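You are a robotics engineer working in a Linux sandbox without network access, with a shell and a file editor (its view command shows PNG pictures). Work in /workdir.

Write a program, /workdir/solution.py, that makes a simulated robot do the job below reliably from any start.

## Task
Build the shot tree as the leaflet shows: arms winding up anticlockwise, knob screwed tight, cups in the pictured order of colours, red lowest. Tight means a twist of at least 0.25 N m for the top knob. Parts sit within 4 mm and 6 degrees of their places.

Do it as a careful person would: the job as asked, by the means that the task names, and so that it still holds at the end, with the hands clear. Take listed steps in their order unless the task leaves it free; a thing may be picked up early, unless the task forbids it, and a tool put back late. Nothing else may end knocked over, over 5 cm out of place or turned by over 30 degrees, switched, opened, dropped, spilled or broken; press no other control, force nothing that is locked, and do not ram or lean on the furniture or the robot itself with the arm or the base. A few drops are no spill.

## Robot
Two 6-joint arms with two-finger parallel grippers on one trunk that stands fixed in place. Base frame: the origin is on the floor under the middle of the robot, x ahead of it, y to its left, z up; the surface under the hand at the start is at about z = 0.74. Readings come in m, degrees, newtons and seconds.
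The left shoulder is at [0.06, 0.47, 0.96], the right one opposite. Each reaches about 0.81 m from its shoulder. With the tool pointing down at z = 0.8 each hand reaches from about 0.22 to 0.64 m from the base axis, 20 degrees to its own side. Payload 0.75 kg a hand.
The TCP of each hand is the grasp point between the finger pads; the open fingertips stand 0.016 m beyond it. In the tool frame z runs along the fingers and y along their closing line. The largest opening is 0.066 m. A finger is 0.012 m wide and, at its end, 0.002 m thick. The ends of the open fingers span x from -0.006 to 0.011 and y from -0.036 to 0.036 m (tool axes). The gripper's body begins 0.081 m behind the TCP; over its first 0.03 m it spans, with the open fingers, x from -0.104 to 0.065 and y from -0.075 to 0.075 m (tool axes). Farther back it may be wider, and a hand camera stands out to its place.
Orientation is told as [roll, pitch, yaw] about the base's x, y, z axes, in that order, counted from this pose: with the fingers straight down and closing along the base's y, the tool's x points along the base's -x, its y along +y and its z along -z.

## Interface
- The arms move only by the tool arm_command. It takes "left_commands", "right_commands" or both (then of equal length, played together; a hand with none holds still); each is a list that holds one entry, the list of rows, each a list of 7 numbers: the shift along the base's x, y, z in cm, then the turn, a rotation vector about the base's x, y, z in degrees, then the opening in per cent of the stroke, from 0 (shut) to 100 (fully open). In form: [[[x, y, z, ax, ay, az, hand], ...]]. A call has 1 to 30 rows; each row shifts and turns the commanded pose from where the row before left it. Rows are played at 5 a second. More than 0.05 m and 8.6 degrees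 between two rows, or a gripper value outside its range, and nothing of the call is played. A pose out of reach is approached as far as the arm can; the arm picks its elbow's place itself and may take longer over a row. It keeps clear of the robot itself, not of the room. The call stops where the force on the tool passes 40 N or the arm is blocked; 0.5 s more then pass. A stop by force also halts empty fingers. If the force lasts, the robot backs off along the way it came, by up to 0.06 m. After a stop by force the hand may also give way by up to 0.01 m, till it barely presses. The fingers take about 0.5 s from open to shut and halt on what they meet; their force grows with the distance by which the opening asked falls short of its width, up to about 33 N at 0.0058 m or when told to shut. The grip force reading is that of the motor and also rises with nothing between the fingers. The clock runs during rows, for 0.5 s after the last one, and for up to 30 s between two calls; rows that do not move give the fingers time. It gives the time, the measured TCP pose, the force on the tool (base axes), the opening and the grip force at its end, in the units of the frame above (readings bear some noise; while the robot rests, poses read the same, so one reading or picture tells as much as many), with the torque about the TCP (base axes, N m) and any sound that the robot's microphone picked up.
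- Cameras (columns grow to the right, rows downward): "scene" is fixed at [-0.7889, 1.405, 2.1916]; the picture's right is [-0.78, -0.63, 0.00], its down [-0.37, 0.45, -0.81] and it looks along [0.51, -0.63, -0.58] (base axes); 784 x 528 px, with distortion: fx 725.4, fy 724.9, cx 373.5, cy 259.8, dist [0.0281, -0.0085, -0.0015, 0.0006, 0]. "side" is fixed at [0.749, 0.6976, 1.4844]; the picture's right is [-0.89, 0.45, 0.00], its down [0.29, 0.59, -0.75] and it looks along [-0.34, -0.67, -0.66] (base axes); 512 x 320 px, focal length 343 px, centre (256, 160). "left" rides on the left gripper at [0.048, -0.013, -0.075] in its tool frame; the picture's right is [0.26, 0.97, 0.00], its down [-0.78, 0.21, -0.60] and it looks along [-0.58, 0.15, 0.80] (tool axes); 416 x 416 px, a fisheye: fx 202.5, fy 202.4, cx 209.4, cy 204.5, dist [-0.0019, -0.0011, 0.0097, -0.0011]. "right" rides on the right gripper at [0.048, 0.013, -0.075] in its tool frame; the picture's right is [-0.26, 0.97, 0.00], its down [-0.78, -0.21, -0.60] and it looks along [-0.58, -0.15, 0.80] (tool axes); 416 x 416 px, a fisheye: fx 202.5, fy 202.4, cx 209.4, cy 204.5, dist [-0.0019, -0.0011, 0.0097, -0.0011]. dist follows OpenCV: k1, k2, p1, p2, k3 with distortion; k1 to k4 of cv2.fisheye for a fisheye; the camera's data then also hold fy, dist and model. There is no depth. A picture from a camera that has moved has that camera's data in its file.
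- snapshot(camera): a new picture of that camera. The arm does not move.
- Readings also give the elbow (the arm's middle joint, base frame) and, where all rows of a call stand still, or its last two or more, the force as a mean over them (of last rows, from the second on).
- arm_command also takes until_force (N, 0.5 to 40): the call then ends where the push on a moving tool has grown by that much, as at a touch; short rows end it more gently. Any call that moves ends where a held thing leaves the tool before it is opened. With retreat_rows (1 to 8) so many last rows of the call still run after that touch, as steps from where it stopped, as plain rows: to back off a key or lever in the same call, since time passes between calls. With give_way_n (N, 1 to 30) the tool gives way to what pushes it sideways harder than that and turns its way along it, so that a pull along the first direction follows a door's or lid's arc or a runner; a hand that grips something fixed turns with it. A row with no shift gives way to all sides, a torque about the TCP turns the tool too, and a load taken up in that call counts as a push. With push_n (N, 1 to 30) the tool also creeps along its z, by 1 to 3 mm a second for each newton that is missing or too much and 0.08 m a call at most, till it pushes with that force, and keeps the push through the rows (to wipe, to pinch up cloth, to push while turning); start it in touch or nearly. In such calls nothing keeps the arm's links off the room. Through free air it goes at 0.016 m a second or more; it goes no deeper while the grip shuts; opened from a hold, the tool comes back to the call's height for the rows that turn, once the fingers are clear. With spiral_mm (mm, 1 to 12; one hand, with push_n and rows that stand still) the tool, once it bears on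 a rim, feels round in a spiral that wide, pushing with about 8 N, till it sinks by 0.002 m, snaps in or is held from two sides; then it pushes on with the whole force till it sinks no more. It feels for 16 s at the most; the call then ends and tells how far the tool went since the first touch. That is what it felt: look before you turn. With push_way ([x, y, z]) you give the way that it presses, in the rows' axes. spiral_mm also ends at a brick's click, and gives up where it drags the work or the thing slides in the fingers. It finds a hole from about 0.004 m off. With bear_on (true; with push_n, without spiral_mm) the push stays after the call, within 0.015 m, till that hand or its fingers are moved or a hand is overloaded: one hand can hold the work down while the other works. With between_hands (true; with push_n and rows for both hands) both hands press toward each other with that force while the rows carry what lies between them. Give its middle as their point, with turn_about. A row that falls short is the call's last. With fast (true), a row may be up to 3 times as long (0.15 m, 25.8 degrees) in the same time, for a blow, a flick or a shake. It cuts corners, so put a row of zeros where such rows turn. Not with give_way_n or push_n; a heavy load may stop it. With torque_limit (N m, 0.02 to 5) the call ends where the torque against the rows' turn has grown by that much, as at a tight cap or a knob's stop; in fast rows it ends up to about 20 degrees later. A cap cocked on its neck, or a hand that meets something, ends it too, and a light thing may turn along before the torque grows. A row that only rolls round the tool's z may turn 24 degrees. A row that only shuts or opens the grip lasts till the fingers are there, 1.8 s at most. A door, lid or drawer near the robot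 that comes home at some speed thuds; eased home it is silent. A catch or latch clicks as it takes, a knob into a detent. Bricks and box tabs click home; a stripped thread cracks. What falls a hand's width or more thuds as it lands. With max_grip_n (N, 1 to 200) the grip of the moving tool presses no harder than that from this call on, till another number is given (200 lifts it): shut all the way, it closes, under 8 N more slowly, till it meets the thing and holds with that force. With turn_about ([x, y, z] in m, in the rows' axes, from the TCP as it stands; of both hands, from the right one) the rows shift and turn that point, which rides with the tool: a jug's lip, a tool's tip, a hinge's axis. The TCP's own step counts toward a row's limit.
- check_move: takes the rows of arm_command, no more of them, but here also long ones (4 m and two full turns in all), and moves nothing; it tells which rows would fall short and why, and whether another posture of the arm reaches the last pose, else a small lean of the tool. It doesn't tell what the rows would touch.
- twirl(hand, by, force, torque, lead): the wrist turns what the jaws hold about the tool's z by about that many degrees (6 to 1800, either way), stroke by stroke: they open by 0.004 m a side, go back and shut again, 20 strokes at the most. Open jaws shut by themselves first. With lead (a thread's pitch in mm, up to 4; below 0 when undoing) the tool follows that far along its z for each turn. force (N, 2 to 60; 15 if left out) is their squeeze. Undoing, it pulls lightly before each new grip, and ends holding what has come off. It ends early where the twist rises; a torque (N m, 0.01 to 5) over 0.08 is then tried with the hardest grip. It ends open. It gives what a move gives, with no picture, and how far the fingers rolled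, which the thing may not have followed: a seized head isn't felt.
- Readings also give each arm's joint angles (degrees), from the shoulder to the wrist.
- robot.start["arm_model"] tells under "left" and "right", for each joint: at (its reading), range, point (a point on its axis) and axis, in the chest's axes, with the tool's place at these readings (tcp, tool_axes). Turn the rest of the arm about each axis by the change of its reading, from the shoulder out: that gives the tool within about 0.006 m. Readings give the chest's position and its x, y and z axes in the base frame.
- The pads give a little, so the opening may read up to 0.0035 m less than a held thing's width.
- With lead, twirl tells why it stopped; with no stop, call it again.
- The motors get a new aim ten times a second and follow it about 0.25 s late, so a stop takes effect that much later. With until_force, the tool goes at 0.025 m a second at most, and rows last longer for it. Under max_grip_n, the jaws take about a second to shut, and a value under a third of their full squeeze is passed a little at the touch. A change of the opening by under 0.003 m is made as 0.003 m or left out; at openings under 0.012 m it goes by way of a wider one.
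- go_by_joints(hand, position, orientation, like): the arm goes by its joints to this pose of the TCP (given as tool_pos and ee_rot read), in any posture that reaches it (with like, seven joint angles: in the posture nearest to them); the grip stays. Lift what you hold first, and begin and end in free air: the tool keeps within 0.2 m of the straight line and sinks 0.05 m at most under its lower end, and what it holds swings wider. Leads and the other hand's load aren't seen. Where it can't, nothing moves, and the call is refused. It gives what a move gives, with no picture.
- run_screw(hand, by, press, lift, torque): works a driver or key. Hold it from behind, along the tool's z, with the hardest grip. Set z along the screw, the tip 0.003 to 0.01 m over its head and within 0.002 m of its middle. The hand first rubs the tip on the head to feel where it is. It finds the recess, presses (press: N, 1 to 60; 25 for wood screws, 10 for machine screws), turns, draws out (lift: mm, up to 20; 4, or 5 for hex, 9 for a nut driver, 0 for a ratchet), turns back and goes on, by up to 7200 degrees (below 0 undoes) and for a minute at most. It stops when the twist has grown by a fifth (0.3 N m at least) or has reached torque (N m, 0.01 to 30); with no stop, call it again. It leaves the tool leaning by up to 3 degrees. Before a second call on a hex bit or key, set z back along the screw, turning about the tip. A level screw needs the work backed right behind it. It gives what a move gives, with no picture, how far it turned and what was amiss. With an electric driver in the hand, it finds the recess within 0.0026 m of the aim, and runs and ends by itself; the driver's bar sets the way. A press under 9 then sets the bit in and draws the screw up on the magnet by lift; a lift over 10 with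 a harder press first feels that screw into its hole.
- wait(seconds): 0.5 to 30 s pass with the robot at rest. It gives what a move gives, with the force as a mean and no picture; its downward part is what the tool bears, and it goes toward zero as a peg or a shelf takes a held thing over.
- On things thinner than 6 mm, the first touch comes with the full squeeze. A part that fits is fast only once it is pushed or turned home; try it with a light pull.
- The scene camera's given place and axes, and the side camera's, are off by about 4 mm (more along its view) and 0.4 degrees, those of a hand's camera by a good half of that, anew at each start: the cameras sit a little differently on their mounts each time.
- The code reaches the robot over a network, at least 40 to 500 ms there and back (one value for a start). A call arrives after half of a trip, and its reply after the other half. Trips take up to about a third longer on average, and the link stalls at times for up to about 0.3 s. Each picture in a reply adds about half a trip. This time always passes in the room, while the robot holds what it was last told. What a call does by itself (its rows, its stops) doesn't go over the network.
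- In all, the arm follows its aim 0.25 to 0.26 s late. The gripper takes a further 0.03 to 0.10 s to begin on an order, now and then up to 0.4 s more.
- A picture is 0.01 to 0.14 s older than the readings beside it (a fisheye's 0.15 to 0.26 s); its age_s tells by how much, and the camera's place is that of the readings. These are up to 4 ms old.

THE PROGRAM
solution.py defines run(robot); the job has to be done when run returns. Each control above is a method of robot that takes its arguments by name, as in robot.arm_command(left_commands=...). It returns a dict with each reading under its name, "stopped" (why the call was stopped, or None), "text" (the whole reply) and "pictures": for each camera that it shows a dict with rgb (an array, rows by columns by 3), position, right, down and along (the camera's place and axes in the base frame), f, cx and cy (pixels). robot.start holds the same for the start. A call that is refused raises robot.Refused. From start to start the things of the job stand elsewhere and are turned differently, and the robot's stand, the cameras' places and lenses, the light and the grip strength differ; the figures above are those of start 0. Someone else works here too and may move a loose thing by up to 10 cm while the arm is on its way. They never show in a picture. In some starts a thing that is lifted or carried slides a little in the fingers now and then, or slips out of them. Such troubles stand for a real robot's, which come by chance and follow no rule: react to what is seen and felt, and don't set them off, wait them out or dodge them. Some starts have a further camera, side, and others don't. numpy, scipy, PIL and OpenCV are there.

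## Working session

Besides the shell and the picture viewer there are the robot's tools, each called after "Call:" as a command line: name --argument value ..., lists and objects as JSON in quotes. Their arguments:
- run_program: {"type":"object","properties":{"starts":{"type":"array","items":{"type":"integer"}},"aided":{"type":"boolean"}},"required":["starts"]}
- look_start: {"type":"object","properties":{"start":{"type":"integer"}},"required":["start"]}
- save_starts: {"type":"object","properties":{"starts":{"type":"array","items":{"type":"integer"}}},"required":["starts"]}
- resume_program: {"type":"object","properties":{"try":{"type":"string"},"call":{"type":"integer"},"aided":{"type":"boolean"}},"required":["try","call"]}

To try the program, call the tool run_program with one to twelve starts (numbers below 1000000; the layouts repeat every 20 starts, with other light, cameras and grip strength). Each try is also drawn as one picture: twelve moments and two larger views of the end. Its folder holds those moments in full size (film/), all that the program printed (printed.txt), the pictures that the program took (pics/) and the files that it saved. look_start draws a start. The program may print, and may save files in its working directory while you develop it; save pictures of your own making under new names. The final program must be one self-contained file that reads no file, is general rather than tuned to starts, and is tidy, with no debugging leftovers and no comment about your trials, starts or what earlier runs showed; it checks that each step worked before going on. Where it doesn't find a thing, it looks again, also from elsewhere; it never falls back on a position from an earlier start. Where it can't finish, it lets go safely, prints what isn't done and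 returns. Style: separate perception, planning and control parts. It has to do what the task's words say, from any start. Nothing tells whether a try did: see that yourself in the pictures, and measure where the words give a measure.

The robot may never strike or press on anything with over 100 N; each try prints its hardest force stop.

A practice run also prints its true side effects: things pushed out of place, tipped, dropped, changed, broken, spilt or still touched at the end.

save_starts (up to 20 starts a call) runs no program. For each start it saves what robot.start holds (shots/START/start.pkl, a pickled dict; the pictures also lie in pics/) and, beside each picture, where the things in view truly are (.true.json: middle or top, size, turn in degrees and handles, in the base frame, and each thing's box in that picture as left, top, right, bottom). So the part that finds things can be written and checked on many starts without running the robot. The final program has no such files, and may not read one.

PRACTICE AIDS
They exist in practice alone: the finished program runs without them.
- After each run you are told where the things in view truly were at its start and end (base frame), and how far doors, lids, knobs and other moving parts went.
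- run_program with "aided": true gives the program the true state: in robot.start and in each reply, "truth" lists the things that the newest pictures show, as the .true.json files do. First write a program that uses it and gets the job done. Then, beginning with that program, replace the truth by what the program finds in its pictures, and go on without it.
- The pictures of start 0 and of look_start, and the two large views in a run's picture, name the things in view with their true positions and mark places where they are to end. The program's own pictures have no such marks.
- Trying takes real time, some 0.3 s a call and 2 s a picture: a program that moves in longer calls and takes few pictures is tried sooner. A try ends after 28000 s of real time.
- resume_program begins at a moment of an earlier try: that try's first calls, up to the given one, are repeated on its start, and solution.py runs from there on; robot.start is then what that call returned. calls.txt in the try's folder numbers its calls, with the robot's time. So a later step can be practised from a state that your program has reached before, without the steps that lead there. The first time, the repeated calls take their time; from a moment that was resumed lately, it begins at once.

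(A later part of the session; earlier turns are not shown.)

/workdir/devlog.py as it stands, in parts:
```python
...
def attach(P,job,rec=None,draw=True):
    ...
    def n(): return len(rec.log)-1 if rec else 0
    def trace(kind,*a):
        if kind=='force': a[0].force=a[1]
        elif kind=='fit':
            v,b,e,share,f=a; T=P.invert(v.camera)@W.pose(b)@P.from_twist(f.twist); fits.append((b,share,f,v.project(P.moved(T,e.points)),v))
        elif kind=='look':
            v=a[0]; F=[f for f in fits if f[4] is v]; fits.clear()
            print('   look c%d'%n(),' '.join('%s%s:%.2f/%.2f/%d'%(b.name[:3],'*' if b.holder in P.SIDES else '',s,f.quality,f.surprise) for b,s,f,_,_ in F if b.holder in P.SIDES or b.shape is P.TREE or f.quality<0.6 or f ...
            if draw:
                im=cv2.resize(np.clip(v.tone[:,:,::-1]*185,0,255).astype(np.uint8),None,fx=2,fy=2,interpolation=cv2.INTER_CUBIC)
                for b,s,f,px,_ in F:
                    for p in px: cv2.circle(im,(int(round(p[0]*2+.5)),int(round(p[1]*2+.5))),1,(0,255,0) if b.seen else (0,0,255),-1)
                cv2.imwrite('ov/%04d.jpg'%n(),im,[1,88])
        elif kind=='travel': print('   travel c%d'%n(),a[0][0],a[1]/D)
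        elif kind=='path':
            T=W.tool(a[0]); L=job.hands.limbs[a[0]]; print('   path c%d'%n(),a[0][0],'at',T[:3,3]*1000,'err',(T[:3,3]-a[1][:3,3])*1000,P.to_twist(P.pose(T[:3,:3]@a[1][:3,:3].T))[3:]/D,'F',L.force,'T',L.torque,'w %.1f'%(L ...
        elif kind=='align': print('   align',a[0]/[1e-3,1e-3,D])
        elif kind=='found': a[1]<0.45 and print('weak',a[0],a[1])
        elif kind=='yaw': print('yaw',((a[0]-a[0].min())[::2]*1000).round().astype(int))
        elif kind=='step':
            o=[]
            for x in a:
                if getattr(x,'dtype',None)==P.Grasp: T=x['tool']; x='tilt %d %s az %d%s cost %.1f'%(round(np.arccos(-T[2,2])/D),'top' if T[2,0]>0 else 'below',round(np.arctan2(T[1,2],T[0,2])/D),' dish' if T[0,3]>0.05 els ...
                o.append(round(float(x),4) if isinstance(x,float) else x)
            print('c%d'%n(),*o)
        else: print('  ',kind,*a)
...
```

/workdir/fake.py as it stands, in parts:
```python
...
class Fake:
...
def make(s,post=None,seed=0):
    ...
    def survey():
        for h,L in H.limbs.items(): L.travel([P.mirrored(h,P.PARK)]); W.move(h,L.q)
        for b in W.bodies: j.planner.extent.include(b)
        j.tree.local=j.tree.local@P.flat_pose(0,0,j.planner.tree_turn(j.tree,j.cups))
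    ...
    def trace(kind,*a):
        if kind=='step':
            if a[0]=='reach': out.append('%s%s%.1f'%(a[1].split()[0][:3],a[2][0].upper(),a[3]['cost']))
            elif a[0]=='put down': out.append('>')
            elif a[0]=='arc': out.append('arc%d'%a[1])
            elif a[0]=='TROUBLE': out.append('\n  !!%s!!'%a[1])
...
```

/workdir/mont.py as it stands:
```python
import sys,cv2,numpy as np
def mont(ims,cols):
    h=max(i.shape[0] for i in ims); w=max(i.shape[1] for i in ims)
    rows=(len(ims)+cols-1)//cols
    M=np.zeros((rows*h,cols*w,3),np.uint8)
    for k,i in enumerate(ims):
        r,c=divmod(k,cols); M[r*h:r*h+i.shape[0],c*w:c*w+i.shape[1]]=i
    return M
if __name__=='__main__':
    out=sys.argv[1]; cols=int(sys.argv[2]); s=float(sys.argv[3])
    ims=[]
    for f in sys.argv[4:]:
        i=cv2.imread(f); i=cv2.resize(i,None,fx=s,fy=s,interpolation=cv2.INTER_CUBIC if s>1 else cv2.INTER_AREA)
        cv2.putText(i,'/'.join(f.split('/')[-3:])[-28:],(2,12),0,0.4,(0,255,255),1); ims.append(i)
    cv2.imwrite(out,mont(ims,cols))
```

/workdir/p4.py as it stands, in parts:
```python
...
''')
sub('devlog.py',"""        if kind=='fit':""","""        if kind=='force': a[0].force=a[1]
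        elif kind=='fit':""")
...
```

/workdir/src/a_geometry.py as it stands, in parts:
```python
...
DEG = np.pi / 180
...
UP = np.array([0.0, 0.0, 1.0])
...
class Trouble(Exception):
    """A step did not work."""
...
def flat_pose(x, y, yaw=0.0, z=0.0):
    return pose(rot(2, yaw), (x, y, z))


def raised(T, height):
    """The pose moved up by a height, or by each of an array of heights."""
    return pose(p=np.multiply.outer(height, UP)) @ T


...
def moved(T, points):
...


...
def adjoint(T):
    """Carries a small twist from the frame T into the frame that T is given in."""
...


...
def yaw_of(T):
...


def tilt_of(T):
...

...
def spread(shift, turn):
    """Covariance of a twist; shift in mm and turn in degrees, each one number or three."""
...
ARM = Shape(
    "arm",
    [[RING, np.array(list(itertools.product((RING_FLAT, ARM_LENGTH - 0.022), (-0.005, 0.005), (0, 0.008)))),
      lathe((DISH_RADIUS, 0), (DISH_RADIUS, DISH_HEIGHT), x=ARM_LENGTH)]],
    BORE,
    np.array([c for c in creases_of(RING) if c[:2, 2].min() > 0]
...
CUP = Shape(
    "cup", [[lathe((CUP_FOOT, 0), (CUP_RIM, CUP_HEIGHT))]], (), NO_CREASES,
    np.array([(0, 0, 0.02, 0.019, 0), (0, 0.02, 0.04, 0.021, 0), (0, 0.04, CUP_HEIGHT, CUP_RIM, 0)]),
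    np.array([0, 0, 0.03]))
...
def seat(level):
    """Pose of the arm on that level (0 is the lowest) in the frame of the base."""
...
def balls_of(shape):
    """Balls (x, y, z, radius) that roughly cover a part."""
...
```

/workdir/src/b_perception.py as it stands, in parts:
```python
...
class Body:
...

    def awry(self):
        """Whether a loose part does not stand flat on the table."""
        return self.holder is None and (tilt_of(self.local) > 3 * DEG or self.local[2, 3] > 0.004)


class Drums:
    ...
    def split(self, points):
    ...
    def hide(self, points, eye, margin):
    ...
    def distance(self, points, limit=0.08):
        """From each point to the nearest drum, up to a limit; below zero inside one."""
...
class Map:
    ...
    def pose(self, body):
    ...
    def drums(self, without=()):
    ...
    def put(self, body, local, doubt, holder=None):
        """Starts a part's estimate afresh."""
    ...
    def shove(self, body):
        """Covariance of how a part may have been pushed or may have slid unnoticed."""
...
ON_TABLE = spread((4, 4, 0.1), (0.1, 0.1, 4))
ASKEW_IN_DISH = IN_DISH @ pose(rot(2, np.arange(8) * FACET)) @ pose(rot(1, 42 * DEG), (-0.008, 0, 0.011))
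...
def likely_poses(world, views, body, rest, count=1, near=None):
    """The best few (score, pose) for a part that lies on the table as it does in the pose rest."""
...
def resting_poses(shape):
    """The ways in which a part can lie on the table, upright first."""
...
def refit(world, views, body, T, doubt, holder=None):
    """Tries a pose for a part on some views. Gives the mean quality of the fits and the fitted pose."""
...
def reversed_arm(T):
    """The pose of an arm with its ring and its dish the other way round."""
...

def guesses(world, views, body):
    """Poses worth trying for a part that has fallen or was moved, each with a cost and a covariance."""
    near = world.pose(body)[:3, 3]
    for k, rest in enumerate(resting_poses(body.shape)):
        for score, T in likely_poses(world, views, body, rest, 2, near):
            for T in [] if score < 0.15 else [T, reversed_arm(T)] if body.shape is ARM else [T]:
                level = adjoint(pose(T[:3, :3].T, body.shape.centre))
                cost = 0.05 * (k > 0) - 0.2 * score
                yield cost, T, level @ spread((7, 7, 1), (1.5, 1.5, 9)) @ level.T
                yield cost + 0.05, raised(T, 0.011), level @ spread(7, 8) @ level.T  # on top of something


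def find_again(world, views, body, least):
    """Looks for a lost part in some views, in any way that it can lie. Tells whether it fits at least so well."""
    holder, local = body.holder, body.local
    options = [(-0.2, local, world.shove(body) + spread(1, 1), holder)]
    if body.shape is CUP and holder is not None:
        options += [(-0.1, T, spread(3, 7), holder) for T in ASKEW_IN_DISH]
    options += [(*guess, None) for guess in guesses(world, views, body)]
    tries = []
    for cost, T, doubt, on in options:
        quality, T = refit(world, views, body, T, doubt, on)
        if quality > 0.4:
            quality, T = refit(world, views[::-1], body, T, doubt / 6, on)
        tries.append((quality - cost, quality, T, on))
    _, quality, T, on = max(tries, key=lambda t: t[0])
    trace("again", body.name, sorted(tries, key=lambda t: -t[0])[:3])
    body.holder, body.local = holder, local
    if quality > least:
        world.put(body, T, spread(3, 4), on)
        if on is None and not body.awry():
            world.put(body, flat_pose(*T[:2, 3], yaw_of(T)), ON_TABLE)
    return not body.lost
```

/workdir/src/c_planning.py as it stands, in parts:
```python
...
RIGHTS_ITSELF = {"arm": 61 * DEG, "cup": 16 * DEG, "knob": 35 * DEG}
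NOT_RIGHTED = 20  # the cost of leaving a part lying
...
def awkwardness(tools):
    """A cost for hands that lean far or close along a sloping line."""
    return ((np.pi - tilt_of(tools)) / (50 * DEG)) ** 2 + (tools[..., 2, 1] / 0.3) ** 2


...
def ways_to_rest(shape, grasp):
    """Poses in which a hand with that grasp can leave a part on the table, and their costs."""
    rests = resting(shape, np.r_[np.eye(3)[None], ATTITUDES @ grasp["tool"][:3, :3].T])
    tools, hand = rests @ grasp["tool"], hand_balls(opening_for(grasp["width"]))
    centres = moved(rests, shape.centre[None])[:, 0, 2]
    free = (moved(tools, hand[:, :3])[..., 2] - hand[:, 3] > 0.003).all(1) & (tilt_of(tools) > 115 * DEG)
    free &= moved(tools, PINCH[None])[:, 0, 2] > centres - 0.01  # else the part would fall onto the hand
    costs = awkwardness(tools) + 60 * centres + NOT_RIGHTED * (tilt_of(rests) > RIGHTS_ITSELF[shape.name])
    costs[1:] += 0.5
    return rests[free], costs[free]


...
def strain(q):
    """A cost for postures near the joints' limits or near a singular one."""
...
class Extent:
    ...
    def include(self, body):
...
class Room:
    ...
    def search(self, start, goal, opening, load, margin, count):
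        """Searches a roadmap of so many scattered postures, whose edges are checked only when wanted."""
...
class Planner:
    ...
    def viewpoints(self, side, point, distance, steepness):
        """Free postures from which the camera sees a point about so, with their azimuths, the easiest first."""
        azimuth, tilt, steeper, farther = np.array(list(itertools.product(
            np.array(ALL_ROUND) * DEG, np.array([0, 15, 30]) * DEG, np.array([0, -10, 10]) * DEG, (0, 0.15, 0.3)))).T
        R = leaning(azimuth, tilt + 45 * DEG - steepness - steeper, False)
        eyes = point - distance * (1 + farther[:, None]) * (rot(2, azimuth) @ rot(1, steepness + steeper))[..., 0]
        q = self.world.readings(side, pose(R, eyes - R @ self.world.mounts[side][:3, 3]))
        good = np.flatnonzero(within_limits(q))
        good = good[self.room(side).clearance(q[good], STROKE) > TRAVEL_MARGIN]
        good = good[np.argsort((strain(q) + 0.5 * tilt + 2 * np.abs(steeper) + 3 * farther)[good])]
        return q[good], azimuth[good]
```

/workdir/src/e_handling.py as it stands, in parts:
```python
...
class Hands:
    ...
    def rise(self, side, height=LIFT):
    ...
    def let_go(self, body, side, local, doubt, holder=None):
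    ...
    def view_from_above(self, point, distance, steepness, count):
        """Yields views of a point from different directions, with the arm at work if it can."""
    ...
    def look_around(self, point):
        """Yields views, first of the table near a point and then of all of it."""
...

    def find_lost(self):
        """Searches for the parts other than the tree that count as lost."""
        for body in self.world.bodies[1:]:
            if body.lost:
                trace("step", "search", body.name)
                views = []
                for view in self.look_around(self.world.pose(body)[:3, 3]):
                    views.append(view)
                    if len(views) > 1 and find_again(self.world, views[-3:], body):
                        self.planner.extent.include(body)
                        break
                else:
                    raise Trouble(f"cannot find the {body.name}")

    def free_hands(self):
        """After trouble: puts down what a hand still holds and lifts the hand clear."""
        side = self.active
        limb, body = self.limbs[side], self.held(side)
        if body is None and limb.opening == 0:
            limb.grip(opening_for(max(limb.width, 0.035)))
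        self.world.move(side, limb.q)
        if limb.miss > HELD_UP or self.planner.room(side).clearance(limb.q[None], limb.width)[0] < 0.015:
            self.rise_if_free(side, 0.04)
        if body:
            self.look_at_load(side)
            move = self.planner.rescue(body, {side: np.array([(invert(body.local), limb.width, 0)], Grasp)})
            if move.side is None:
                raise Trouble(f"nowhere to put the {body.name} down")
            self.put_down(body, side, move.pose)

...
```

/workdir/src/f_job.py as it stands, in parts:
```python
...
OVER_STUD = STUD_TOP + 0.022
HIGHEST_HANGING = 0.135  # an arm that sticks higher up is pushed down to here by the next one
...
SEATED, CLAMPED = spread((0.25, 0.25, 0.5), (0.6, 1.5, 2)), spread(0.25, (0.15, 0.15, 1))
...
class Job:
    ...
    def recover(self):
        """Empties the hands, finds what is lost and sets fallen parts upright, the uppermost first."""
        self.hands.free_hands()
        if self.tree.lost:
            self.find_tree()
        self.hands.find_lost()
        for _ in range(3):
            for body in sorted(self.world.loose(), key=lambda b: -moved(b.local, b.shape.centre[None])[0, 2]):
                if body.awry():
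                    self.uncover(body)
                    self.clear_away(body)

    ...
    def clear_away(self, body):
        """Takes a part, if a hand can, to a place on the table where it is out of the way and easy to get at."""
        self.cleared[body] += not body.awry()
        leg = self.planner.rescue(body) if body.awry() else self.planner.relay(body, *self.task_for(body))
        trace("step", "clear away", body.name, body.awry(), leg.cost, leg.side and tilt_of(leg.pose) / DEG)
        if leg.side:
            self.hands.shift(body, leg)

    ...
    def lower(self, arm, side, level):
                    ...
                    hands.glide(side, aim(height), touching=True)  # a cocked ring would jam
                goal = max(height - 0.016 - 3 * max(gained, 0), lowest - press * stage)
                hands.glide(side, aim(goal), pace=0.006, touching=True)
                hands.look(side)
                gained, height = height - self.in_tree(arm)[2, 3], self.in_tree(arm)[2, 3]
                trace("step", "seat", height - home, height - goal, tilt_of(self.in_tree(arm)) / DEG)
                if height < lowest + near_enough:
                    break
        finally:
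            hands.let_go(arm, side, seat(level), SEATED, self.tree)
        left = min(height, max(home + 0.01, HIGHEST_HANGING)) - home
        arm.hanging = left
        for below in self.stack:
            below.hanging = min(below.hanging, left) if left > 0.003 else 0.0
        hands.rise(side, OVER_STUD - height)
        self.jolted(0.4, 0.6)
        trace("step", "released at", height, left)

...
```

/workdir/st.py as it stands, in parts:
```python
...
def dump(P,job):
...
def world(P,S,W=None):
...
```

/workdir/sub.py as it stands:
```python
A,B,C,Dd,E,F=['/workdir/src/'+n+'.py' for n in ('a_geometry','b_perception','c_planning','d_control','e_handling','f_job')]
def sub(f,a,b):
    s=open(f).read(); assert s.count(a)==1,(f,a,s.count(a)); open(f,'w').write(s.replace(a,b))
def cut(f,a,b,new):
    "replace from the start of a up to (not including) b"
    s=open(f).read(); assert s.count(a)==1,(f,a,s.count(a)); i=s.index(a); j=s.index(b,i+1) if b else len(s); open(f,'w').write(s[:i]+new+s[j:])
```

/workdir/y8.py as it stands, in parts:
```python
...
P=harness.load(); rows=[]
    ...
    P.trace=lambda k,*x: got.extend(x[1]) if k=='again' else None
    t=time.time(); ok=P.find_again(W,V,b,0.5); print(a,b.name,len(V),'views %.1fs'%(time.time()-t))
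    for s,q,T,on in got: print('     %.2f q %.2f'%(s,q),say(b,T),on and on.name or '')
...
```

View /workdir/v/a.png

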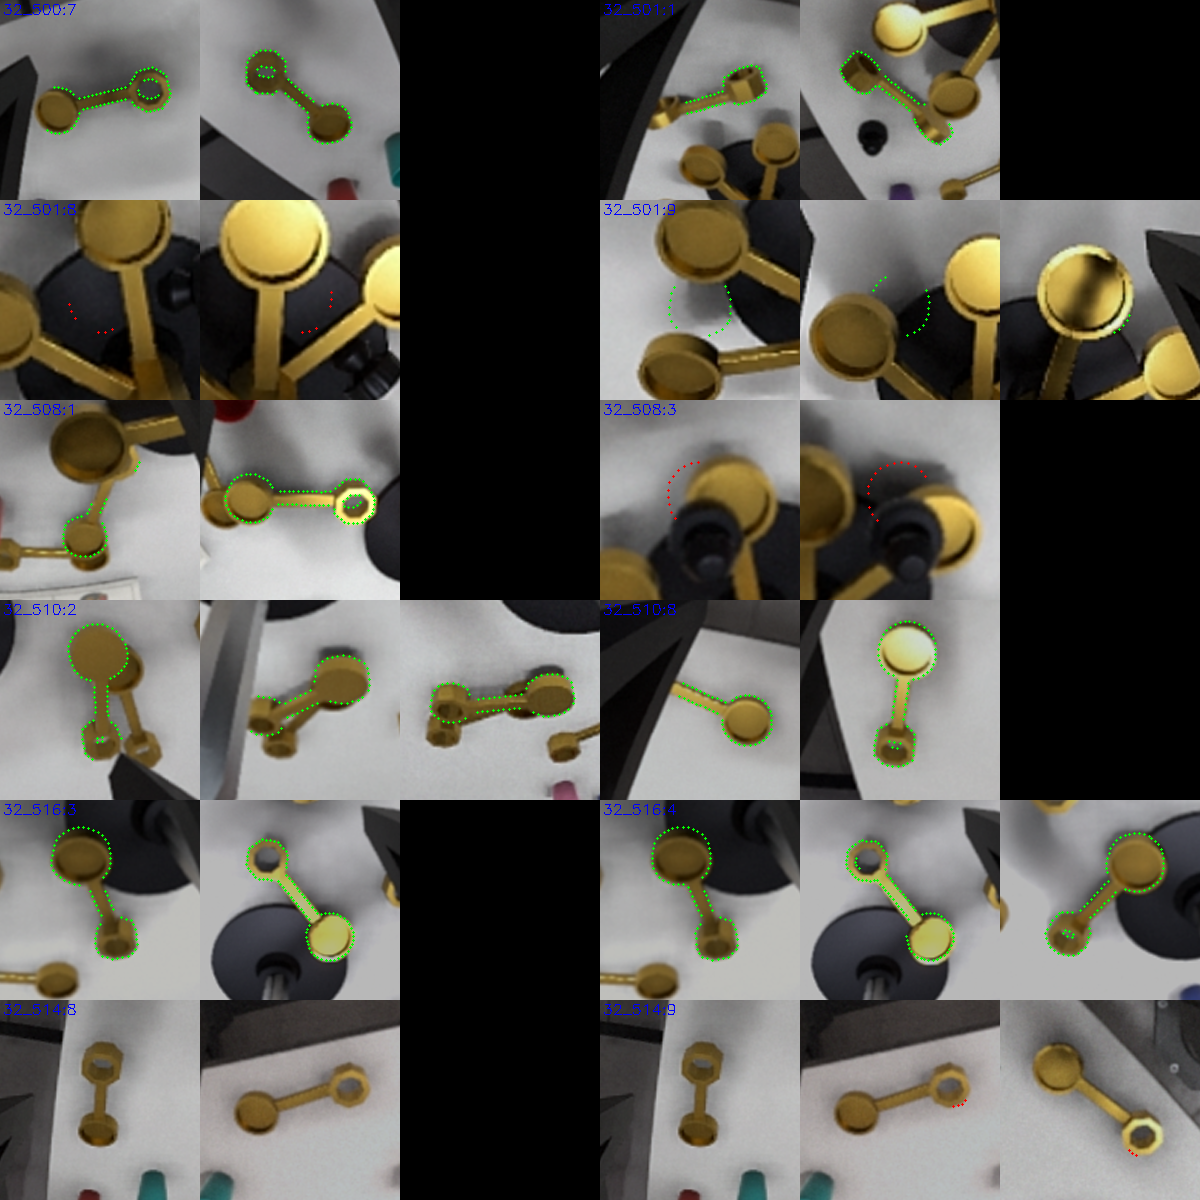

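```bash
cd /workdir; cat > ed3.py <<'EOF'
from sub import *
cut(B,'def guesses(',None,'''def guesses(world, views, body):
    """Poses worth trying for a part that is not where it was, each with a covariance and a holder."""
    found = [(body.local, world.shove(body) + spread(1, 1), body.holder)]
    if body.shape is CUP and body.holder is not None:
        found += [(T, spread(3, 7), body.holder) for T in ASKEW_IN_DISH]
    for rest in resting_poses(body.shape):
        for score, T in likely_poses(world, views, body, rest, 2, world.pose(body)[:3, 3]):
            for T in [] if score < 0.15 else [T, reversed_arm(T)] if body.shape is ARM else [T]:
                level = adjoint(pose(T[:3, :3].T, body.shape.centre))
                found.append((T, level @ spread((7, 7, 1), (1.5, 1.5, 9)) @ level.T, None))
                found.append((raised(T, 0.011), level @ spread(7, 8) @ level.T, None))  # on top of something
    return found


def find_again(world, views, body):
    """Looks for a lost part in some views, in any way that it can lie. Gives the quality of the fit if it is found."""
    holder, local, tries = body.holder, body.local, []
    for T, doubt, on in guesses(world, views, body):
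        quality, T = refit(world, views, body, T, doubt, on)
        if quality > 0.4:
            quality, T = refit(world, views[::-1], body, T, doubt / 6, on)
            filled = np.mean([world.filled(view, body) for view in views])
            tries.append((quality + 0.3 * filled - 0.04 * body.awry() + 0.1 * (on is not None), quality, T, on))
    score, quality, T, on = max(tries, key=lambda t: t[0], default=(0, 0, None, None))
    trace("again", body, sorted(tries, key=lambda t: -t[0])[:3])
    body.holder, body.local = holder, local
    if score < 0.85:
        return 0.0
    world.put(body, T, spread(3, 4), on)
    if on is None and not body.awry():
        world.put(body, flat_pose(*T[:2, 3], yaw_of(T)), ON_TABLE)
    return quality
''')
sub(B,'''    def awry(self):''','''    def centre(self):
        """The middle of the part, in its holder's frame."""
        return moved(self.local, self.shape.centre[None])[0]

    def awry(self):''')
sub(F,'key=lambda b: -moved(b.local, b.shape.centre[None])[0, 2])','key=lambda b: -b.centre()[2])')
sub(C,'''        good = good[np.argsort((strain(q) + 0.5 * tilt + 2 * np.abs(steeper) + 3 * farther)[good])]''','''        hidden = self.world.drums().hide(eyes, point + 0.045 * UP, 0.008)
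        good = good[np.argsort((strain(q) + 0.5 * tilt + 2 * np.abs(steeper) + 3 * farther + 1.5 * hidden)[good])]''')
cut(E,'    def find_lost(self):','    def free_hands','''    def search(self, body):
        """Finds a lost part, and looks at it from close by unless it is plain how it lies."""
        trace("step", "search", body.name)
        views = []
        for view in self.look_around(self.world.pose(body)[:3, 3]):
            views.append(view)
            if len(views) > 1 and (quality := find_again(self.world, views[-3:], body)):
                break
        else:
            raise Trouble(f"cannot find the {body.name}")
        self.planner.extent.include(body)
        if body.awry() or body.holder is None and quality < 0.92:
            views = views[-1:] + list(self.view_from_above(body.centre(), 0.16, 55 * DEG, 3))
            body.lost = True
            if not find_again(self.world, views[-3:], body):
                raise Trouble(f"cannot make out how the {body.name} lies")

    def find_lost(self):
        """Searches for the parts other than the tree that count as lost."""
        while lost := [body for body in self.world.bodies[1:] if body.lost]:
            self.search(lost[0])

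''')
cut(F,'''        finally:
            hands.let_go(arm, side, seat(level), SEATED, self.tree)''','''        hands.rise(side, OVER_STUD - height)''','''        finally:
            hands.let_go(arm, side, seat(level), SEATED, self.tree)
            arm.hanging = left = min(height, max(home + 0.01, HIGHEST_HANGING)) - home
            for below in self.stack:
                below.hanging = min(below.hanging, left) if left > 0.003 else 0.0
''')
s=open('devlog.py').read()
s=s.replace("        elif kind=='found':","""        elif kind=='again': print('   again c%d'%n(),a[0].name,*['| %.2f q %.2f c(%d %d %d) tilt %d up(%.1f %.1f) yaw %d%s'%(sc,q,*(P.moved(T,a[0].shape.centre[None])[0]*1000),P.tilt_of(T)/D,*T[2,:2],P.yaw_of(T)/D,' on' if on else '') for sc,q,T,on in a[1]])
        elif kind=='found':""")
open('devlog.py','w').write(s)
EOF
PYTHONPATH=. python3 ed3.py; sed -i 's/ok=P.find_again(W,V,b,0.5)/ok=P.find_again(W,V,b)/' y8.py; python3 y8.py 32_500:7 32_501:1 32_501:8 32_501:9 32_508:1 32_508:3 32_510:2 32_510:8 32_516:3 32_516:4; cat fake.py
```

```text
32_500:7 arm 2 views 3.2s
     1.20 q 0.99 c(346 -284 8) tilt 0 up(0.0 0.0) yaw -88 
     1.20 q 0.99 c(346 -284 8) tilt 0 up(0.0 0.0) yaw -88 
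     0.97 q 0.80 c(346 -284 10) tilt 176 up(-0.1 -0.0) yaw -88 
32_501:1 arm 2 views 3.0s
     1.20 q 0.94 c(351 -92 20) tilt 89 up(0.0 1.0) yaw -59 
     1.20 q 0.94 c(351 -92 20) tilt 89 up(0.0 1.0) yaw -59 
     0.95 q 0.69 c(351 -94 22) tilt 86 up(-0.0 -1.0) yaw 124 
32_501:8 knob 2 views 0.6s
     0.67 q 0.41 c(465 -92 20) tilt 6 up(0.0 0.1) yaw 0 
32_501:9 knob 3 views 0.8s
     0.73 q 0.52 c(458 -97 36) tilt 173 up(0.0 -0.1) yaw -179 
     0.67 q 0.41 c(465 -92 20) tilt 6 up(0.0 0.1) yaw 0 
     0.36 q 0.30 c(377 -24 39) tilt 6 up(-0.1 -0.0) yaw -2 
32_508:1 arm 2 views 3.2s
     1.01 q 0.78 c(573 -106 16) tilt 6 up(0.1 0.0) yaw -28 
     0.98 q 0.76 c(572 -106 16) tilt 178 up(-0.0 0.0) yaw -27 
     0.97 q 0.75 c(573 -105 12) tilt 4 up(0.1 -0.0) yaw -29 
32_508:3 knob 2 views 0.7s
     0.68 q 0.42 c(218 264 23) tilt 179 up(0.0 -0.0) yaw 175 
     0.63 q 0.33 c(400 -25 13) tilt 0 up(0.0 -0.0) yaw 0 
     0.63 q 0.41 c(399 -80 9) tilt 6 up(0.0 -0.1) yaw 1 
32_510:2 arm 3 views 3.2s
     1.15 q 0.89 c(599 99 17) tilt 175 up(0.1 -0.0) yaw 161 
     1.15 q 0.89 c(599 99 17) tilt 175 up(0.1 -0.0) yaw 161 
     1.01 q 0.76 c(599 99 16) tilt 8 up(0.1 -0.0) yaw 161 
32_510:8 arm 2 views 3.0s
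     1.20 q 0.93 c(302 197 7) tilt 1 up(-0.0 0.0) yaw 77 
     1.19 q 0.93 c(302 197 7) tilt 1 up(-0.0 0.0) yaw 77 
     1.10 q 0.88 c(302 197 8) tilt 176 up(-0.1 0.0) yaw 77 
32_516:3 arm 2 views 2.9s
     1.04 q 0.86 c(536 -170 17) tilt 12 up(0.1 -0.2) yaw -168 
     0.98 q 0.80 c(538 -170 13) tilt 6 up(0.1 -0.1) yaw -168 
     0.96 q 0.78 c(536 -170 19) tilt 170 up(0.1 0.1) yaw -169 
32_516:4 arm 3 views 3.5s
     1.06 q 0.86 c(536 -170 18) tilt 14 up(0.1 -0.2) yaw -168 
     1.04 q 0.84 c(538 -170 14) tilt 9 up(0.1 -0.1) yaw -168 
     1.03 q 0.82 c(536 -170 19) tilt 166 up(0.1 0.2) yaw -169 
"kinematic stand-in: the map is the truth; tests flow and planning"
import os; os.environ['OMP_NUM_THREADS']=os.environ['OPENBLAS_NUM_THREADS']='1'
import harness,sys,json,time,pickle,numpy as np,devlog,traceback
from scipy.spatial.transform import Rotation as Rot
P=harness.load(); D=P.DEG; P.print=lambda *a:None
def layout(s):
    T={}
    for c in ['scene','side','left','right']:
        try: th=json.load(open(f'shots/{s}/pics/000_{c}.true.json'))['things']
        except FileNotFoundError: continue
        for t in th: T[tuple(t['centre'])]=t
    return [(t['name'],P.flat_pose(*t['centre'][:2],t['yaw']*D)@P.flat_pose(-0.0515*('arm' in t['name']),0)) for t in T.values()]
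KNOWN={4:((.415,-.06),(.489,-.197)),6:((.465,-.01),(.336,-.091)),7:((.465,-.11),(.323,-.182)),8:((.465,-.01),(.334,-.06)),9:((.415,-.06),(.439,.156)),10:((.465,-.01),(.306,-.076)),11:((.515,-.11),(.702,-.223)),12:((.465,-.11),(.33,-.135)),13:((.465,-.01),(.335,.203)),14:((.465,-.01),(.307,.025))}
class Fake:
    class Refused(Exception): pass
    def __init__(s):
        s.start=pickle.load(open('shots/0/start.pkl','rb')); s.r=dict(s.start); s.log=[0]; s.width=0.036; s.strokes=0; s.rows=0
        s.C={}
        for h in P.SIDES: q=P.inverse(h,P.tool_reading(h,s.r)); s.C[h]=P.forward(h,q-P.JOINT_SAG*P.gravity_levers(h,q))[2]
    def arm_command(s,**k):
        h='left' if 'left_commands' in k else 'right'; rows=k[h+'_commands'][0]; C=C0=s.C[h]; s.log.append(0); s.rows+=len(rows)+3
        for row in rows:
            assert np.linalg.norm(row[:3])<=5 and np.linalg.norm(row[3:6])<=8.6 and 0<=row[6]<=100
            C=P.pose(Rot.from_rotvec(np.array(row[3:6])*D).as_matrix()@C[:3,:3],C[:3,3]+np.array(row[:3])/100)
        s.C[h]=C; q=c=P.inverse(h,C)
        for _ in range(3): q=c+P.JOINT_SAG*P.gravity_levers(h,q)
        T=P.forward(h,q)[2]; r=s.r=dict(s.r,stopped=None); j=s.job
        r[h+'_tool_pos']=T[:3,3]+[0,0,0.74]; r[h+'_ee_rot']=Rot.from_matrix(T[:3,:3]@P.FINGERS_DOWN.T).as_euler('xyz',degrees=True)
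        r[h+'_grip_width']=rows[-1][6]/100*0.066 or s.width-0.001
        r[h+'_ft_torque']=[0,0,0.6*(j.knob.holder is j.tree and j.knob.local[2,3]<0.2017)]
        return r
def make(s,post=None,seed=0):
    R=Fake(); j=P.Job(R); R.job=j; W=j.world; H=j.hands; rng=np.random.default_rng(s+100*seed); lay=layout(s)
    j.tree=W.add(P.TREE,'dark')
    for n,T in lay:
        b=W.add(P.ARM,'gold') if 'arm' in n else W.add(P.CUP,n.split()[0]); b.local=T
    j.knob=W.add(P.KNOB,'dark'); dr=W.drums([j.tree,j.knob])
    if post is None:
        c=np.array([(0.465,-0.01,0.005),(0.415,-0.06,0.005),(0.465,-0.11,0.005),(0.515,-0.11,0.005),(0.465,-0.06,0.005),(0.415,-0.01,0.005)]); post=KNOWN[s][0] if s in KNOWN else c[dr.distance(c,0.2).argmax()][:2]
    j.tree.local=P.flat_pose(*post); dr=W.drums([j.knob])
    while 1:
        c=np.array([rng.uniform(0.28,0.66),rng.uniform(-0.45,0.45),0.005])
        if dr.distance(c[None])[0]>0.045 and np.linalg.norm(c[:2]-post)>0.15: j.knob.local=P.flat_pose(*c[:2]); break
    if s in KNOWN and not seed: j.knob.local=P.flat_pose(*KNOWN[s][1])
    if seed: j.tree.local=P.flat_pose(*rng.normal(0,0.005,2))@j.tree.local@P.flat_pose(0,0,rng.normal(0,0.02))
    if seed:
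        for h in P.SIDES: W.calibration[h][0]=rng.normal(0,[.8,.3,.3,2.5,1.5,2.5])*D
    j.arms=[b for b in W.bodies if b.shape is P.ARM]; j.cups=sorted((b for b in W.bodies if b.shape is P.CUP),key=lambda b:P.COLOUR_ORDER.index(b.colour))
    def survey():
        for h,L in H.limbs.items(): L.travel([P.mirrored(h,P.PARK)]); W.move(h,L.q)
        for b in W.bodies: j.planner.extent.include(b)
        j.tree.local=j.tree.local@P.flat_pose(0,0,j.planner.tree_turn(j.tree,j.cups))
    def look(side):
        for b in W.bodies: b.seen=True
    reach=H.reach
    def myreach(body,side,grasp,*a): R.width=float(grasp['width']); return reach(body,side,grasp,*a)
    j.survey=survey; H.look=look; H.reach=myreach
    return R,j
if __name__=='__main__':
  for s in eval(sys.argv[1]):
    R,j=make(s%20,seed=s//20); t=time.process_time(); out=[]
    if len(j.world.bodies)<18: print(s,'incomplete'); continue
    def trace(kind,*a):
        if kind=='step':
            if a[0]=='reach': out.append('%s%s%.1f'%(a[1].split()[0][:3],a[2][0].upper(),a[3]['cost']))
            elif a[0]=='put down': out.append('>')
            elif a[0]=='arc': out.append('arc%d'%a[1])
            elif a[0]=='TROUBLE': out.append('\n  !!%s!!'%a[1])
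    P.trace=trace
    if len(sys.argv)>2: devlog.attach(P,j,R,False)
    j.build(); j.hands.withdraw()
    if j.to_do(): out.append('FAILED')
    print(s,j.tree.local[:2,3],round(P.yaw_of(j.tree.local)/D),'calls',len(R.log),'cpu %d'%(time.process_time()-t),' '.join(out),flush=True)
```

```bash
cd /workdir; cat > ed4.py <<'EOF'
from sub import *
sub(E,'''        while lost := [body for body in self.world.bodies[1:] if body.lost]:
            self.search(lost[0])
''','''        for body in self.world.bodies[1:]:
            if body.lost:
                self.search(body)
''')
EOF
PYTHONPATH=. python3 ed4.py
cat > y9.py <<'EOF'
"kinematic test of the rescue of fallen parts"
import fake,sys,time,numpy as np
P=fake.P; D=P.DEG
for s in eval(sys.argv[1]):
    R,j=fake.make(s%20,seed=1+s//20); W=j.world; H=j.hands; rng=np.random.default_rng(s)
    if len(W.bodies)<18: continue
    j.survey(); out=[]
    b=[j.arms[s%8],j.arms[s%8],j.arms[s%8],j.cups[s%8],j.knob][s%5] if len(sys.argv)<3 else j.arms[s%8]
    rests=P.resting_poses(b.shape); k=rng.integers(1,len(rests)); dr=W.drums([b]); balls=P.balls_of(b.shape)
    while 1:
        T=P.flat_pose(rng.uniform(0.26,0.68),rng.uniform(-0.45,0.45),rng.uniform(0,6.28))@P.flat_pose(*-P.moved(rests[k],b.shape.centre[None])[0,:2])@rests[k]
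        if (dr.distance(P.moved(T,balls[:,:3]))-balls[:,3]).min()>0: break
    b.local=T; j.planner.extent.include(b); c0=b.centre()
    def search(body):
        T=body.local; c=body.centre()
        if P.tilt_of(T)<P.RIGHTS_ITSELF[body.shape.name]: W.put(body,P.flat_pose(*c[:2],P.yaw_of(T))@P.flat_pose(-body.shape.centre[0],0),P.ON_TABLE)
        else: W.put(body,T,P.ON_TABLE)
    H.search=search
    def trace(kind,*a):
        if kind=='step':
            if a[0]=='reach': out.append('%s%s w%d %.1f'%(a[1].split()[0][:3],a[2][0].upper(),a[3]['width']*1000,a[3]['cost']))
            elif a[0]=='clear away': out.append('[%s %s cost %.1f tilt %s]'%(a[1],a[2],a[3],a[4] and round(a[4])))
    P.trace=trace; t=time.process_time()
    try: j.recover()
    except P.Trouble as e: out.append('!! %s'%e)
    print(s,b.shape.name,'rest',k,c0[:2],'yaw %d'%(P.yaw_of(T)/D),'cpu %d'%(time.process_time()-t),'FAILED' if b.awry() else 'ok',*out,flush=True)
EOF
(python3 y9.py "range(0,20)" > y9a.txt 2>&1 &) ; python3 y9.py "range(20,40)" > y9b.txt 2>&1; sleep 5; cat y9a.txt y9b.txt
```

```text
0 arm rest 3 [ 0.6  -0.45] yaw -51 cpu 0 ok [arm True cost 10.2 tilt 52] armR w8 0.0
1 arm rest 2 [ 0.66 -0.32] yaw -18 cpu 0 ok [arm True cost 10.4 tilt 52] armR w8 0.1
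2 arm rest 3 [ 0.54 -0.07] yaw -132 cpu 0 ok [arm True cost 8.9 tilt 15] armR w46 2.9
3 cup rest 2 [0.36 0.27] yaw 29 cpu 2 FAILED [green cup True cost 25.6 tilt 180] greL w43 0.0 [green cup True cost 25.6 tilt 180] greL w43 0.0 [green cup True cost 25.6 tilt 180] greL w43 0.0
4 knob rest 2 [0.47 0.43] yaw -150 cpu 3 FAILED [knob True cost 25.4 tilt 180] knoL w36 0.0 [knob True cost 25.4 tilt 180] knoL w36 0.0 [knob True cost 25.4 tilt 180] knoL w36 0.0
5 arm rest 3 [0.6  0.01] yaw 102 cpu 1 ok [green cup False cost 0.2 tilt 0.0] greL w43 0.0 [arm True cost 8.9 tilt 15] armL w46 3.4
6 arm rest 2 [ 0.4  -0.12] yaw 134 cpu 0 ok [arm True cost 8.9 tilt 15] armL w46 2.9
7 arm rest 3 [0.39 0.34] yaw 1 cpu 1 ok [pink cup False cost 0.3 tilt 0.0] pinL w43 0.3 [arm True cost 9.1 tilt 15] armL w46 3.1
8 cup rest 2 [ 0.63 -0.1 ] yaw -22 cpu 2 FAILED [arm False cost 2.2 tilt 0.0] armR w36 1.7 [red cup True cost 26.3 tilt 180] redR w43 0.4 [red cup True cost 25.6 tilt 180] redR w43 0.0 [red cup True cost 25.6 tilt 180] redR w43 0.0
9 knob rest 1 [0.56 0.37] yaw 129 cpu 0 ok [knob True cost 6.8 tilt 30] knoL w36 0.2
10 arm rest 3 [ 0.61 -0.15] yaw -152 cpu 1 ok [red cup False cost 0.1 tilt 0.0] redR w43 0.1 [arm True cost 10.8 tilt 52] armR w8 0.3
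11 arm rest 1 [0.32 0.39] yaw -154 cpu 0 ok [arm True cost 9.4 tilt 60] armL w46 1.4
12 arm rest 2 [0.46 0.38] yaw 93 cpu 0 ok [arm True cost 8.9 tilt 15] armL w46 2.9
13 cup rest 2 [0.26 0.37] yaw 174 cpu 2 FAILED [blue cup True cost 25.7 tilt 180] bluL w43 0.1 [blue cup True cost 25.6 tilt 180] bluL w43 0.0 [blue cup True cost 25.6 tilt 180] bluL w43 0.0
14 knob rest 1 [0.41 0.18] yaw 129 cpu 0 ok [knob True cost 7.0 tilt 30] knoL w36 0.3
15 arm rest 3 [ 0.66 -0.43] yaw -40 cpu 0 ok [arm True cost 10.2 tilt 52] armR w8 0.0
16 arm rest 2 [ 0.62 -0.41] yaw -71 cpu 0 ok [arm True cost 10.2 tilt 52] armR w8 0.0
17 arm rest 3 [0.52 0.21] yaw 5 cpu 4 FAILED [arm False cost 1.5 tilt 0.0] armL w36 0.5 !! no free way for the left arm
18 cup rest 2 [0.57 0.16] yaw 44 cpu 2 FAILED [yellow cup True cost 25.7 tilt 180] yelL w43 0.1 [yellow cup True cost 25.6 tilt 180] yelR w43 0.0 [yellow cup True cost 25.6 tilt 180] yelR w43 0.0
20 arm rest 3 [0.67 0.17] yaw 161 cpu 0 ok [arm True cost 11.0 tilt 60] armL w46 4.1
21 arm rest 1 [0.51 0.19] yaw -147 cpu 1 ok [arm True cost 24.8 tilt 180] armL w36 0.0 [arm True cost 10.4 tilt 60] armL w46 1.5
22 arm rest 3 [ 0.34 -0.37] yaw -124 cpu 0 ok [arm True cost 8.9 tilt 15] armR w46 2.9
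23 cup rest 1 [0.35 0.19] yaw 169 cpu 0 ok [pink cup True cost 6.8 tilt 0.0] pinL w43 0.7
24 knob rest 1 [0.43 0.07] yaw 2 cpu 0 ok [knob True cost 6.7 tilt 30] knoL w36 0.7
25 arm rest 2 [ 0.26 -0.26] yaw 132 cpu 0 ok [arm True cost 9.0 tilt 15] armR w46 3.5
26 arm rest 3 [0.6  0.04] yaw -131 cpu 0 FAILED [arm True cost inf tilt None] [arm True cost inf tilt None] [arm True cost inf tilt None]
27 arm rest 1 [ 0.39 -0.34] yaw -63 cpu 1 ok [arm True cost 24.8 tilt 180] armR w36 0.0 [arm True cost 10.8 tilt 60] armR w36 2.2
28 cup rest 2 [ 0.28 -0.15] yaw 135 cpu 2 FAILED [teal cup True cost 25.6 tilt 180] teaR w43 0.0 [teal cup True cost 25.6 tilt 180] teaR w43 0.0 [teal cup True cost 25.6 tilt 180] teaR w43 0.0
29 knob rest 2 [ 0.31 -0.43] yaw -38 cpu 2 FAILED [knob True cost 25.4 tilt 180] knoR w36 0.0 [knob True cost 25.4 tilt 180] knoR w36 0.0 [knob True cost 25.4 tilt 180] knoR w36 0.0
30 arm rest 1 [ 0.31 -0.09] yaw 32 cpu 0 ok [arm True cost 9.5 tilt 60] armL w46 1.5
31 arm rest 2 [0.29 0.16] yaw 170 cpu 0 ok [arm True cost 10.2 tilt 52] armL w8 0.0
32 arm rest 3 [0.55 0.43] yaw -12 cpu 0 ok [arm True cost 10.2 tilt 52] armL w8 0.0
33 cup rest 2 [ 0.51 -0.13] yaw 92 cpu 2 FAILED [orange cup True cost 25.6 tilt 180] oraR w43 0.0 [orange cup True cost 25.6 tilt 180] oraR w43 0.0 [orange cup True cost 25.6 tilt 180] oraR w43 0.0
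34 knob rest 1 [ 0.63 -0.23] yaw 54 cpu 0 ok [knob True cost 6.6 tilt 30] knoR w36 0.6
35 arm rest 1 [0.27 0.07] yaw 27 cpu 0 ok [arm True cost 9.9 tilt 60] armL w46 1.9
36 arm rest 2 [ 0.63 -0.23] yaw 51 cpu 3 FAILED [arm False cost 0.5 tilt 0.0] armR w36 0.0 !! no free way for the right arm
37 arm rest 1 [0.62 0.18] yaw -91 cpu 1 ok [arm True cost 25.0 tilt 180] armL w36 0.2 [arm True cost 9.4 tilt 60] armR w46 1.4
38 cup rest 1 [ 0.65 -0.41] yaw -59 cpu 0 ok [purple cup True cost 8.3 tilt 15] purR w43 0.9
39 knob rest 2 [ 0.49 -0.33] yaw -69 cpu 2 FAILED [knob True cost 25.4 tilt 180] knoR w36 0.0 [knob True cost 25.4 tilt 180] knoR w36 0.0 [knob True cost 25.4 tilt 180] knoR w36 0.0
```

```bash
cd /workdir; cat > ed5.py <<'EOF'
from sub import *
sub(C,'(tools[..., 2, 1] / 0.3) ** 2','(tools[..., 2, 1] / 0.22) ** 2')
sub(C,'''    costs = awkwardness(tools) + 60 * centres + NOT_RIGHTED * (tilt_of(rests) > RIGHTS_ITSELF[shape.name])
    costs[1:] += 0.5
''','''    tilts = tilt_of(rests)
    costs = awkwardness(tools) + 60 * centres + 2 * tilts + NOT_RIGHTED * (tilts > RIGHTS_ITSELF[shape.name])
''')
s=open('y9.py').read()
s=s.replace("    print(s,b.shape.name,","""    if b.awry() and len(sys.argv)>3:
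        import pickle,st; pickle.dump(st.dump(P,j),open('states/y9_%d.pkl'%s,'wb'))
    print(s,b.shape.name,""").replace("if len(sys.argv)<3 else","if len(sys.argv)<3 or sys.argv[2]=='all' else")
open('y9.py','w').write(s)
EOF
PYTHONPATH=. python3 ed5.py; (python3 y9.py "range(0,20)" all 1 > y9a.txt 2>&1 &) ; python3 y9.py "range(20,40)" all 1 > y9b.txt 2>&1; sleep 5; cat y9a.txt y9b.txt | cut -c1-220; cat plot.py | head -40
```

```text
0 arm rest 3 [ 0.6  -0.45] yaw -51 cpu 0 ok [arm True cost 15.1 tilt 52] armR w8 0.0
1 arm rest 2 [ 0.66 -0.32] yaw -18 cpu 0 ok [arm True cost 15.3 tilt 52] armR w8 0.1
2 arm rest 3 [ 0.54 -0.07] yaw -132 cpu 0 ok [arm True cost 15.7 tilt 52] armR w8 0.3
3 cup rest 2 [0.36 0.27] yaw 29 cpu 2 ok [green cup True cost 29.6 tilt 90] greL w43 0.8 [green cup True cost 6.9 tilt 0.0] greL w43 0.8
4 knob rest 2 [0.47 0.43] yaw -150 cpu 3 ok [knob True cost 29.3 tilt 90] knoL w36 0.8 [knob True cost 6.2 tilt 15] knoL w36 0.8
5 arm rest 3 [0.6  0.01] yaw 102 cpu 0 FAILED [arm True cost inf tilt None] [arm True cost inf tilt None] [arm True cost inf tilt None]
6 arm rest 2 [ 0.4  -0.12] yaw 134 cpu 0 ok [arm True cost 15.1 tilt 52] armR w8 0.0
7 arm rest 3 [0.39 0.34] yaw 1 cpu 1 ok [pink cup False cost 0.3 tilt 0.0] pinL w43 0.3 [arm True cost 15.1 tilt 52] armL w8 0.0
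8 cup rest 2 [ 0.63 -0.1 ] yaw -22 cpu 5 ok [arm False cost 2.2 tilt 0.0] armR w36 1.7 [red cup True cost 29.7 tilt 90] redR w43 0.9 [red cup True cost 7.6 tilt 15] redR w43 0.1
9 knob rest 1 [0.56 0.37] yaw 129 cpu 0 ok [knob True cost 7.4 tilt 30] knoL w36 0.2
10 arm rest 3 [ 0.61 -0.15] yaw -152 cpu 1 ok [red cup False cost 0.1 tilt 0.0] redR w43 0.1 [arm True cost 15.7 tilt 52] armR w8 0.3
11 arm rest 1 [0.32 0.39] yaw -154 cpu 0 ok [arm True cost 11.0 tilt 60] armL w46 1.4
12 arm rest 2 [0.46 0.38] yaw 93 cpu 0 ok [arm True cost 15.1 tilt 52] armL w8 0.0
13 cup rest 2 [0.26 0.37] yaw 174 cpu 2 ok [blue cup True cost 30.0 tilt 90] bluL w43 0.6 [blue cup True cost 6.9 tilt 0.0] bluL w43 0.8
14 knob rest 1 [0.41 0.18] yaw 129 cpu 0 ok [knob True cost 7.5 tilt 15] knoL w36 1.0
15 arm rest 3 [ 0.66 -0.43] yaw -40 cpu 0 ok [arm True cost 15.2 tilt 52] armR w8 0.0
16 arm rest 2 [ 0.62 -0.41] yaw -71 cpu 0 ok [arm True cost 15.1 tilt 52] armR w8 0.0
17 arm rest 3 [0.52 0.21] yaw 5 cpu 3 FAILED [arm False cost 1.5 tilt 0.0] armL w36 0.5 !! no free way for the left arm
18 cup rest 2 [0.57 0.16] yaw 44 cpu 2 ok [yellow cup True cost 29.6 tilt 90] yelL w43 0.8 [yellow cup True cost 6.9 tilt 0.0] yelL w43 0.8
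20 arm rest 3 [0.67 0.17] yaw 161 cpu 0 ok [arm True cost 16.8 tilt 52] armL w8 1.1
21 arm rest 1 [0.51 0.19] yaw -147 cpu 1 ok [arm True cost 30.5 tilt 165] armL w46 0.1 [arm True cost 13.1 tilt 60] armL w36 2.2
22 arm rest 3 [ 0.34 -0.37] yaw -124 cpu 0 ok [arm True cost 15.1 tilt 52] armR w8 0.0
23 cup rest 1 [0.35 0.19] yaw 169 cpu 0 ok [pink cup True cost 6.8 tilt 0.0] pinL w43 0.7
24 knob rest 1 [0.43 0.07] yaw 2 cpu 0 ok [knob True cost 7.1 tilt 15] knoL w36 1.2
25 arm rest 2 [ 0.26 -0.26] yaw 132 cpu 0 ok [arm True cost 15.2 tilt 52] armR w8 0.1
26 arm rest 3 [0.6  0.04] yaw -131 cpu 0 FAILED [arm True cost inf tilt None] [arm True cost inf tilt None] [arm True cost inf tilt None]
27 arm rest 1 [ 0.39 -0.34] yaw -63 cpu 1 ok [arm True cost 30.5 tilt 165] armR w46 0.1 [arm True cost 11.2 tilt 60] armR w36 0.9
28 cup rest 2 [ 0.28 -0.15] yaw 135 cpu 1 ok [teal cup True cost 29.6 tilt 90] teaR w43 0.8 [teal cup True cost 7.1 tilt 0.0] teaR w43 0.4
29 knob rest 2 [ 0.31 -0.43] yaw -38 cpu 1 ok [knob True cost 29.3 tilt 90] knoR w36 0.8 [knob True cost 6.2 tilt 15] knoR w36 0.4
30 arm rest 1 [ 0.31 -0.09] yaw 32 cpu 0 ok [arm True cost 11.1 tilt 60] armL w46 1.5
31 arm rest 2 [0.29 0.16] yaw 170 cpu 0 ok [arm True cost 15.1 tilt 52] armL w8 0.0
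32 arm rest 3 [0.55 0.43] yaw -12 cpu 0 ok [arm True cost 15.1 tilt 52] armL w8 0.0
33 cup rest 2 [ 0.51 -0.13] yaw 92 cpu 1 ok [orange cup True cost 29.6 tilt 90] oraR w43 0.8 [orange cup True cost 7.1 tilt 0.0] oraR w43 0.4
34 knob rest 1 [ 0.63 -0.23] yaw 54 cpu 0 ok [knob True cost 7.1 tilt 30] knoR w36 0.6
35 arm rest 1 [0.27 0.07] yaw 27 cpu 0 ok [arm True cost 11.5 tilt 60] armL w46 2.0
36 arm rest 2 [ 0.63 -0.23] yaw 51 cpu 3 FAILED [arm False cost 0.5 tilt 0.0] armR w36 0.0 !! no free way for the right arm
37 arm rest 1 [0.62 0.18] yaw -91 cpu 1 ok [arm True cost 30.7 tilt 165] armL w36 0.2 [arm True cost 10.9 tilt 45] armR w36 1.6
38 cup rest 1 [ 0.65 -0.41] yaw -59 cpu 0 ok [purple cup True cost 9.0 tilt 15] purR w43 1.5
39 knob rest 2 [ 0.49 -0.33] yaw -69 cpu 1 ok [knob True cost 29.4 tilt 105] knoR w36 0.4 [knob True cost 7.3 tilt 30] knoR w36 0.1
import numpy as np,cv2
from mont import mont
def panel(series,title='',w=460,h=330,lines=False):
    im=np.full((h,w,3),255,np.uint8); X=np.concatenate([np.asarray(s[0],float) for s in series]); Y=np.concatenate([np.asarray(s[1],float) for s in series])
    x0,x1,y0,y1=X.min(),X.max()+1e-9,Y.min(),Y.max()+1e-9
    f=lambda x,y:(int(45+(x-x0)/(x1-x0)*(w-55)),int(h-20-(y-y0)/(y1-y0)*(h-40)))
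    for t in np.linspace(0,1,5):
        y=y0+t*(y1-y0); x=x0+t*(x1-x0); cv2.putText(im,'%.3g'%y,(0,f(x0,y)[1]),0,0.35,(0,0,0)); cv2.putText(im,'%.3g'%x,(f(x,y0)[0]-14,h-4),0,0.35,(0,0,0))
    if y0<0<y1: cv2.line(im,f(x0,0),f(x1,0),(200,200,200))
    if x0<0<x1: cv2.line(im,f(0,y0),f(0,y1),(200,200,200))
    cols=[(255,0,0),(0,0,255),(0,150,0),(0,150,255),(150,0,150),(100,100,0),(0,0,0)]
    for k,s in enumerate(series):
        pts=[f(x,y) for x,y in zip(s[0],s[1])]
        for p in pts: cv2.circle(im,p,2,cols[k%7],-1)
        if lines: cv2.polylines(im,[np.array(pts)],False,cols[k%7])
    cv2.putText(im,title,(50,14),0,0.45,(0,0,0)); return im
```

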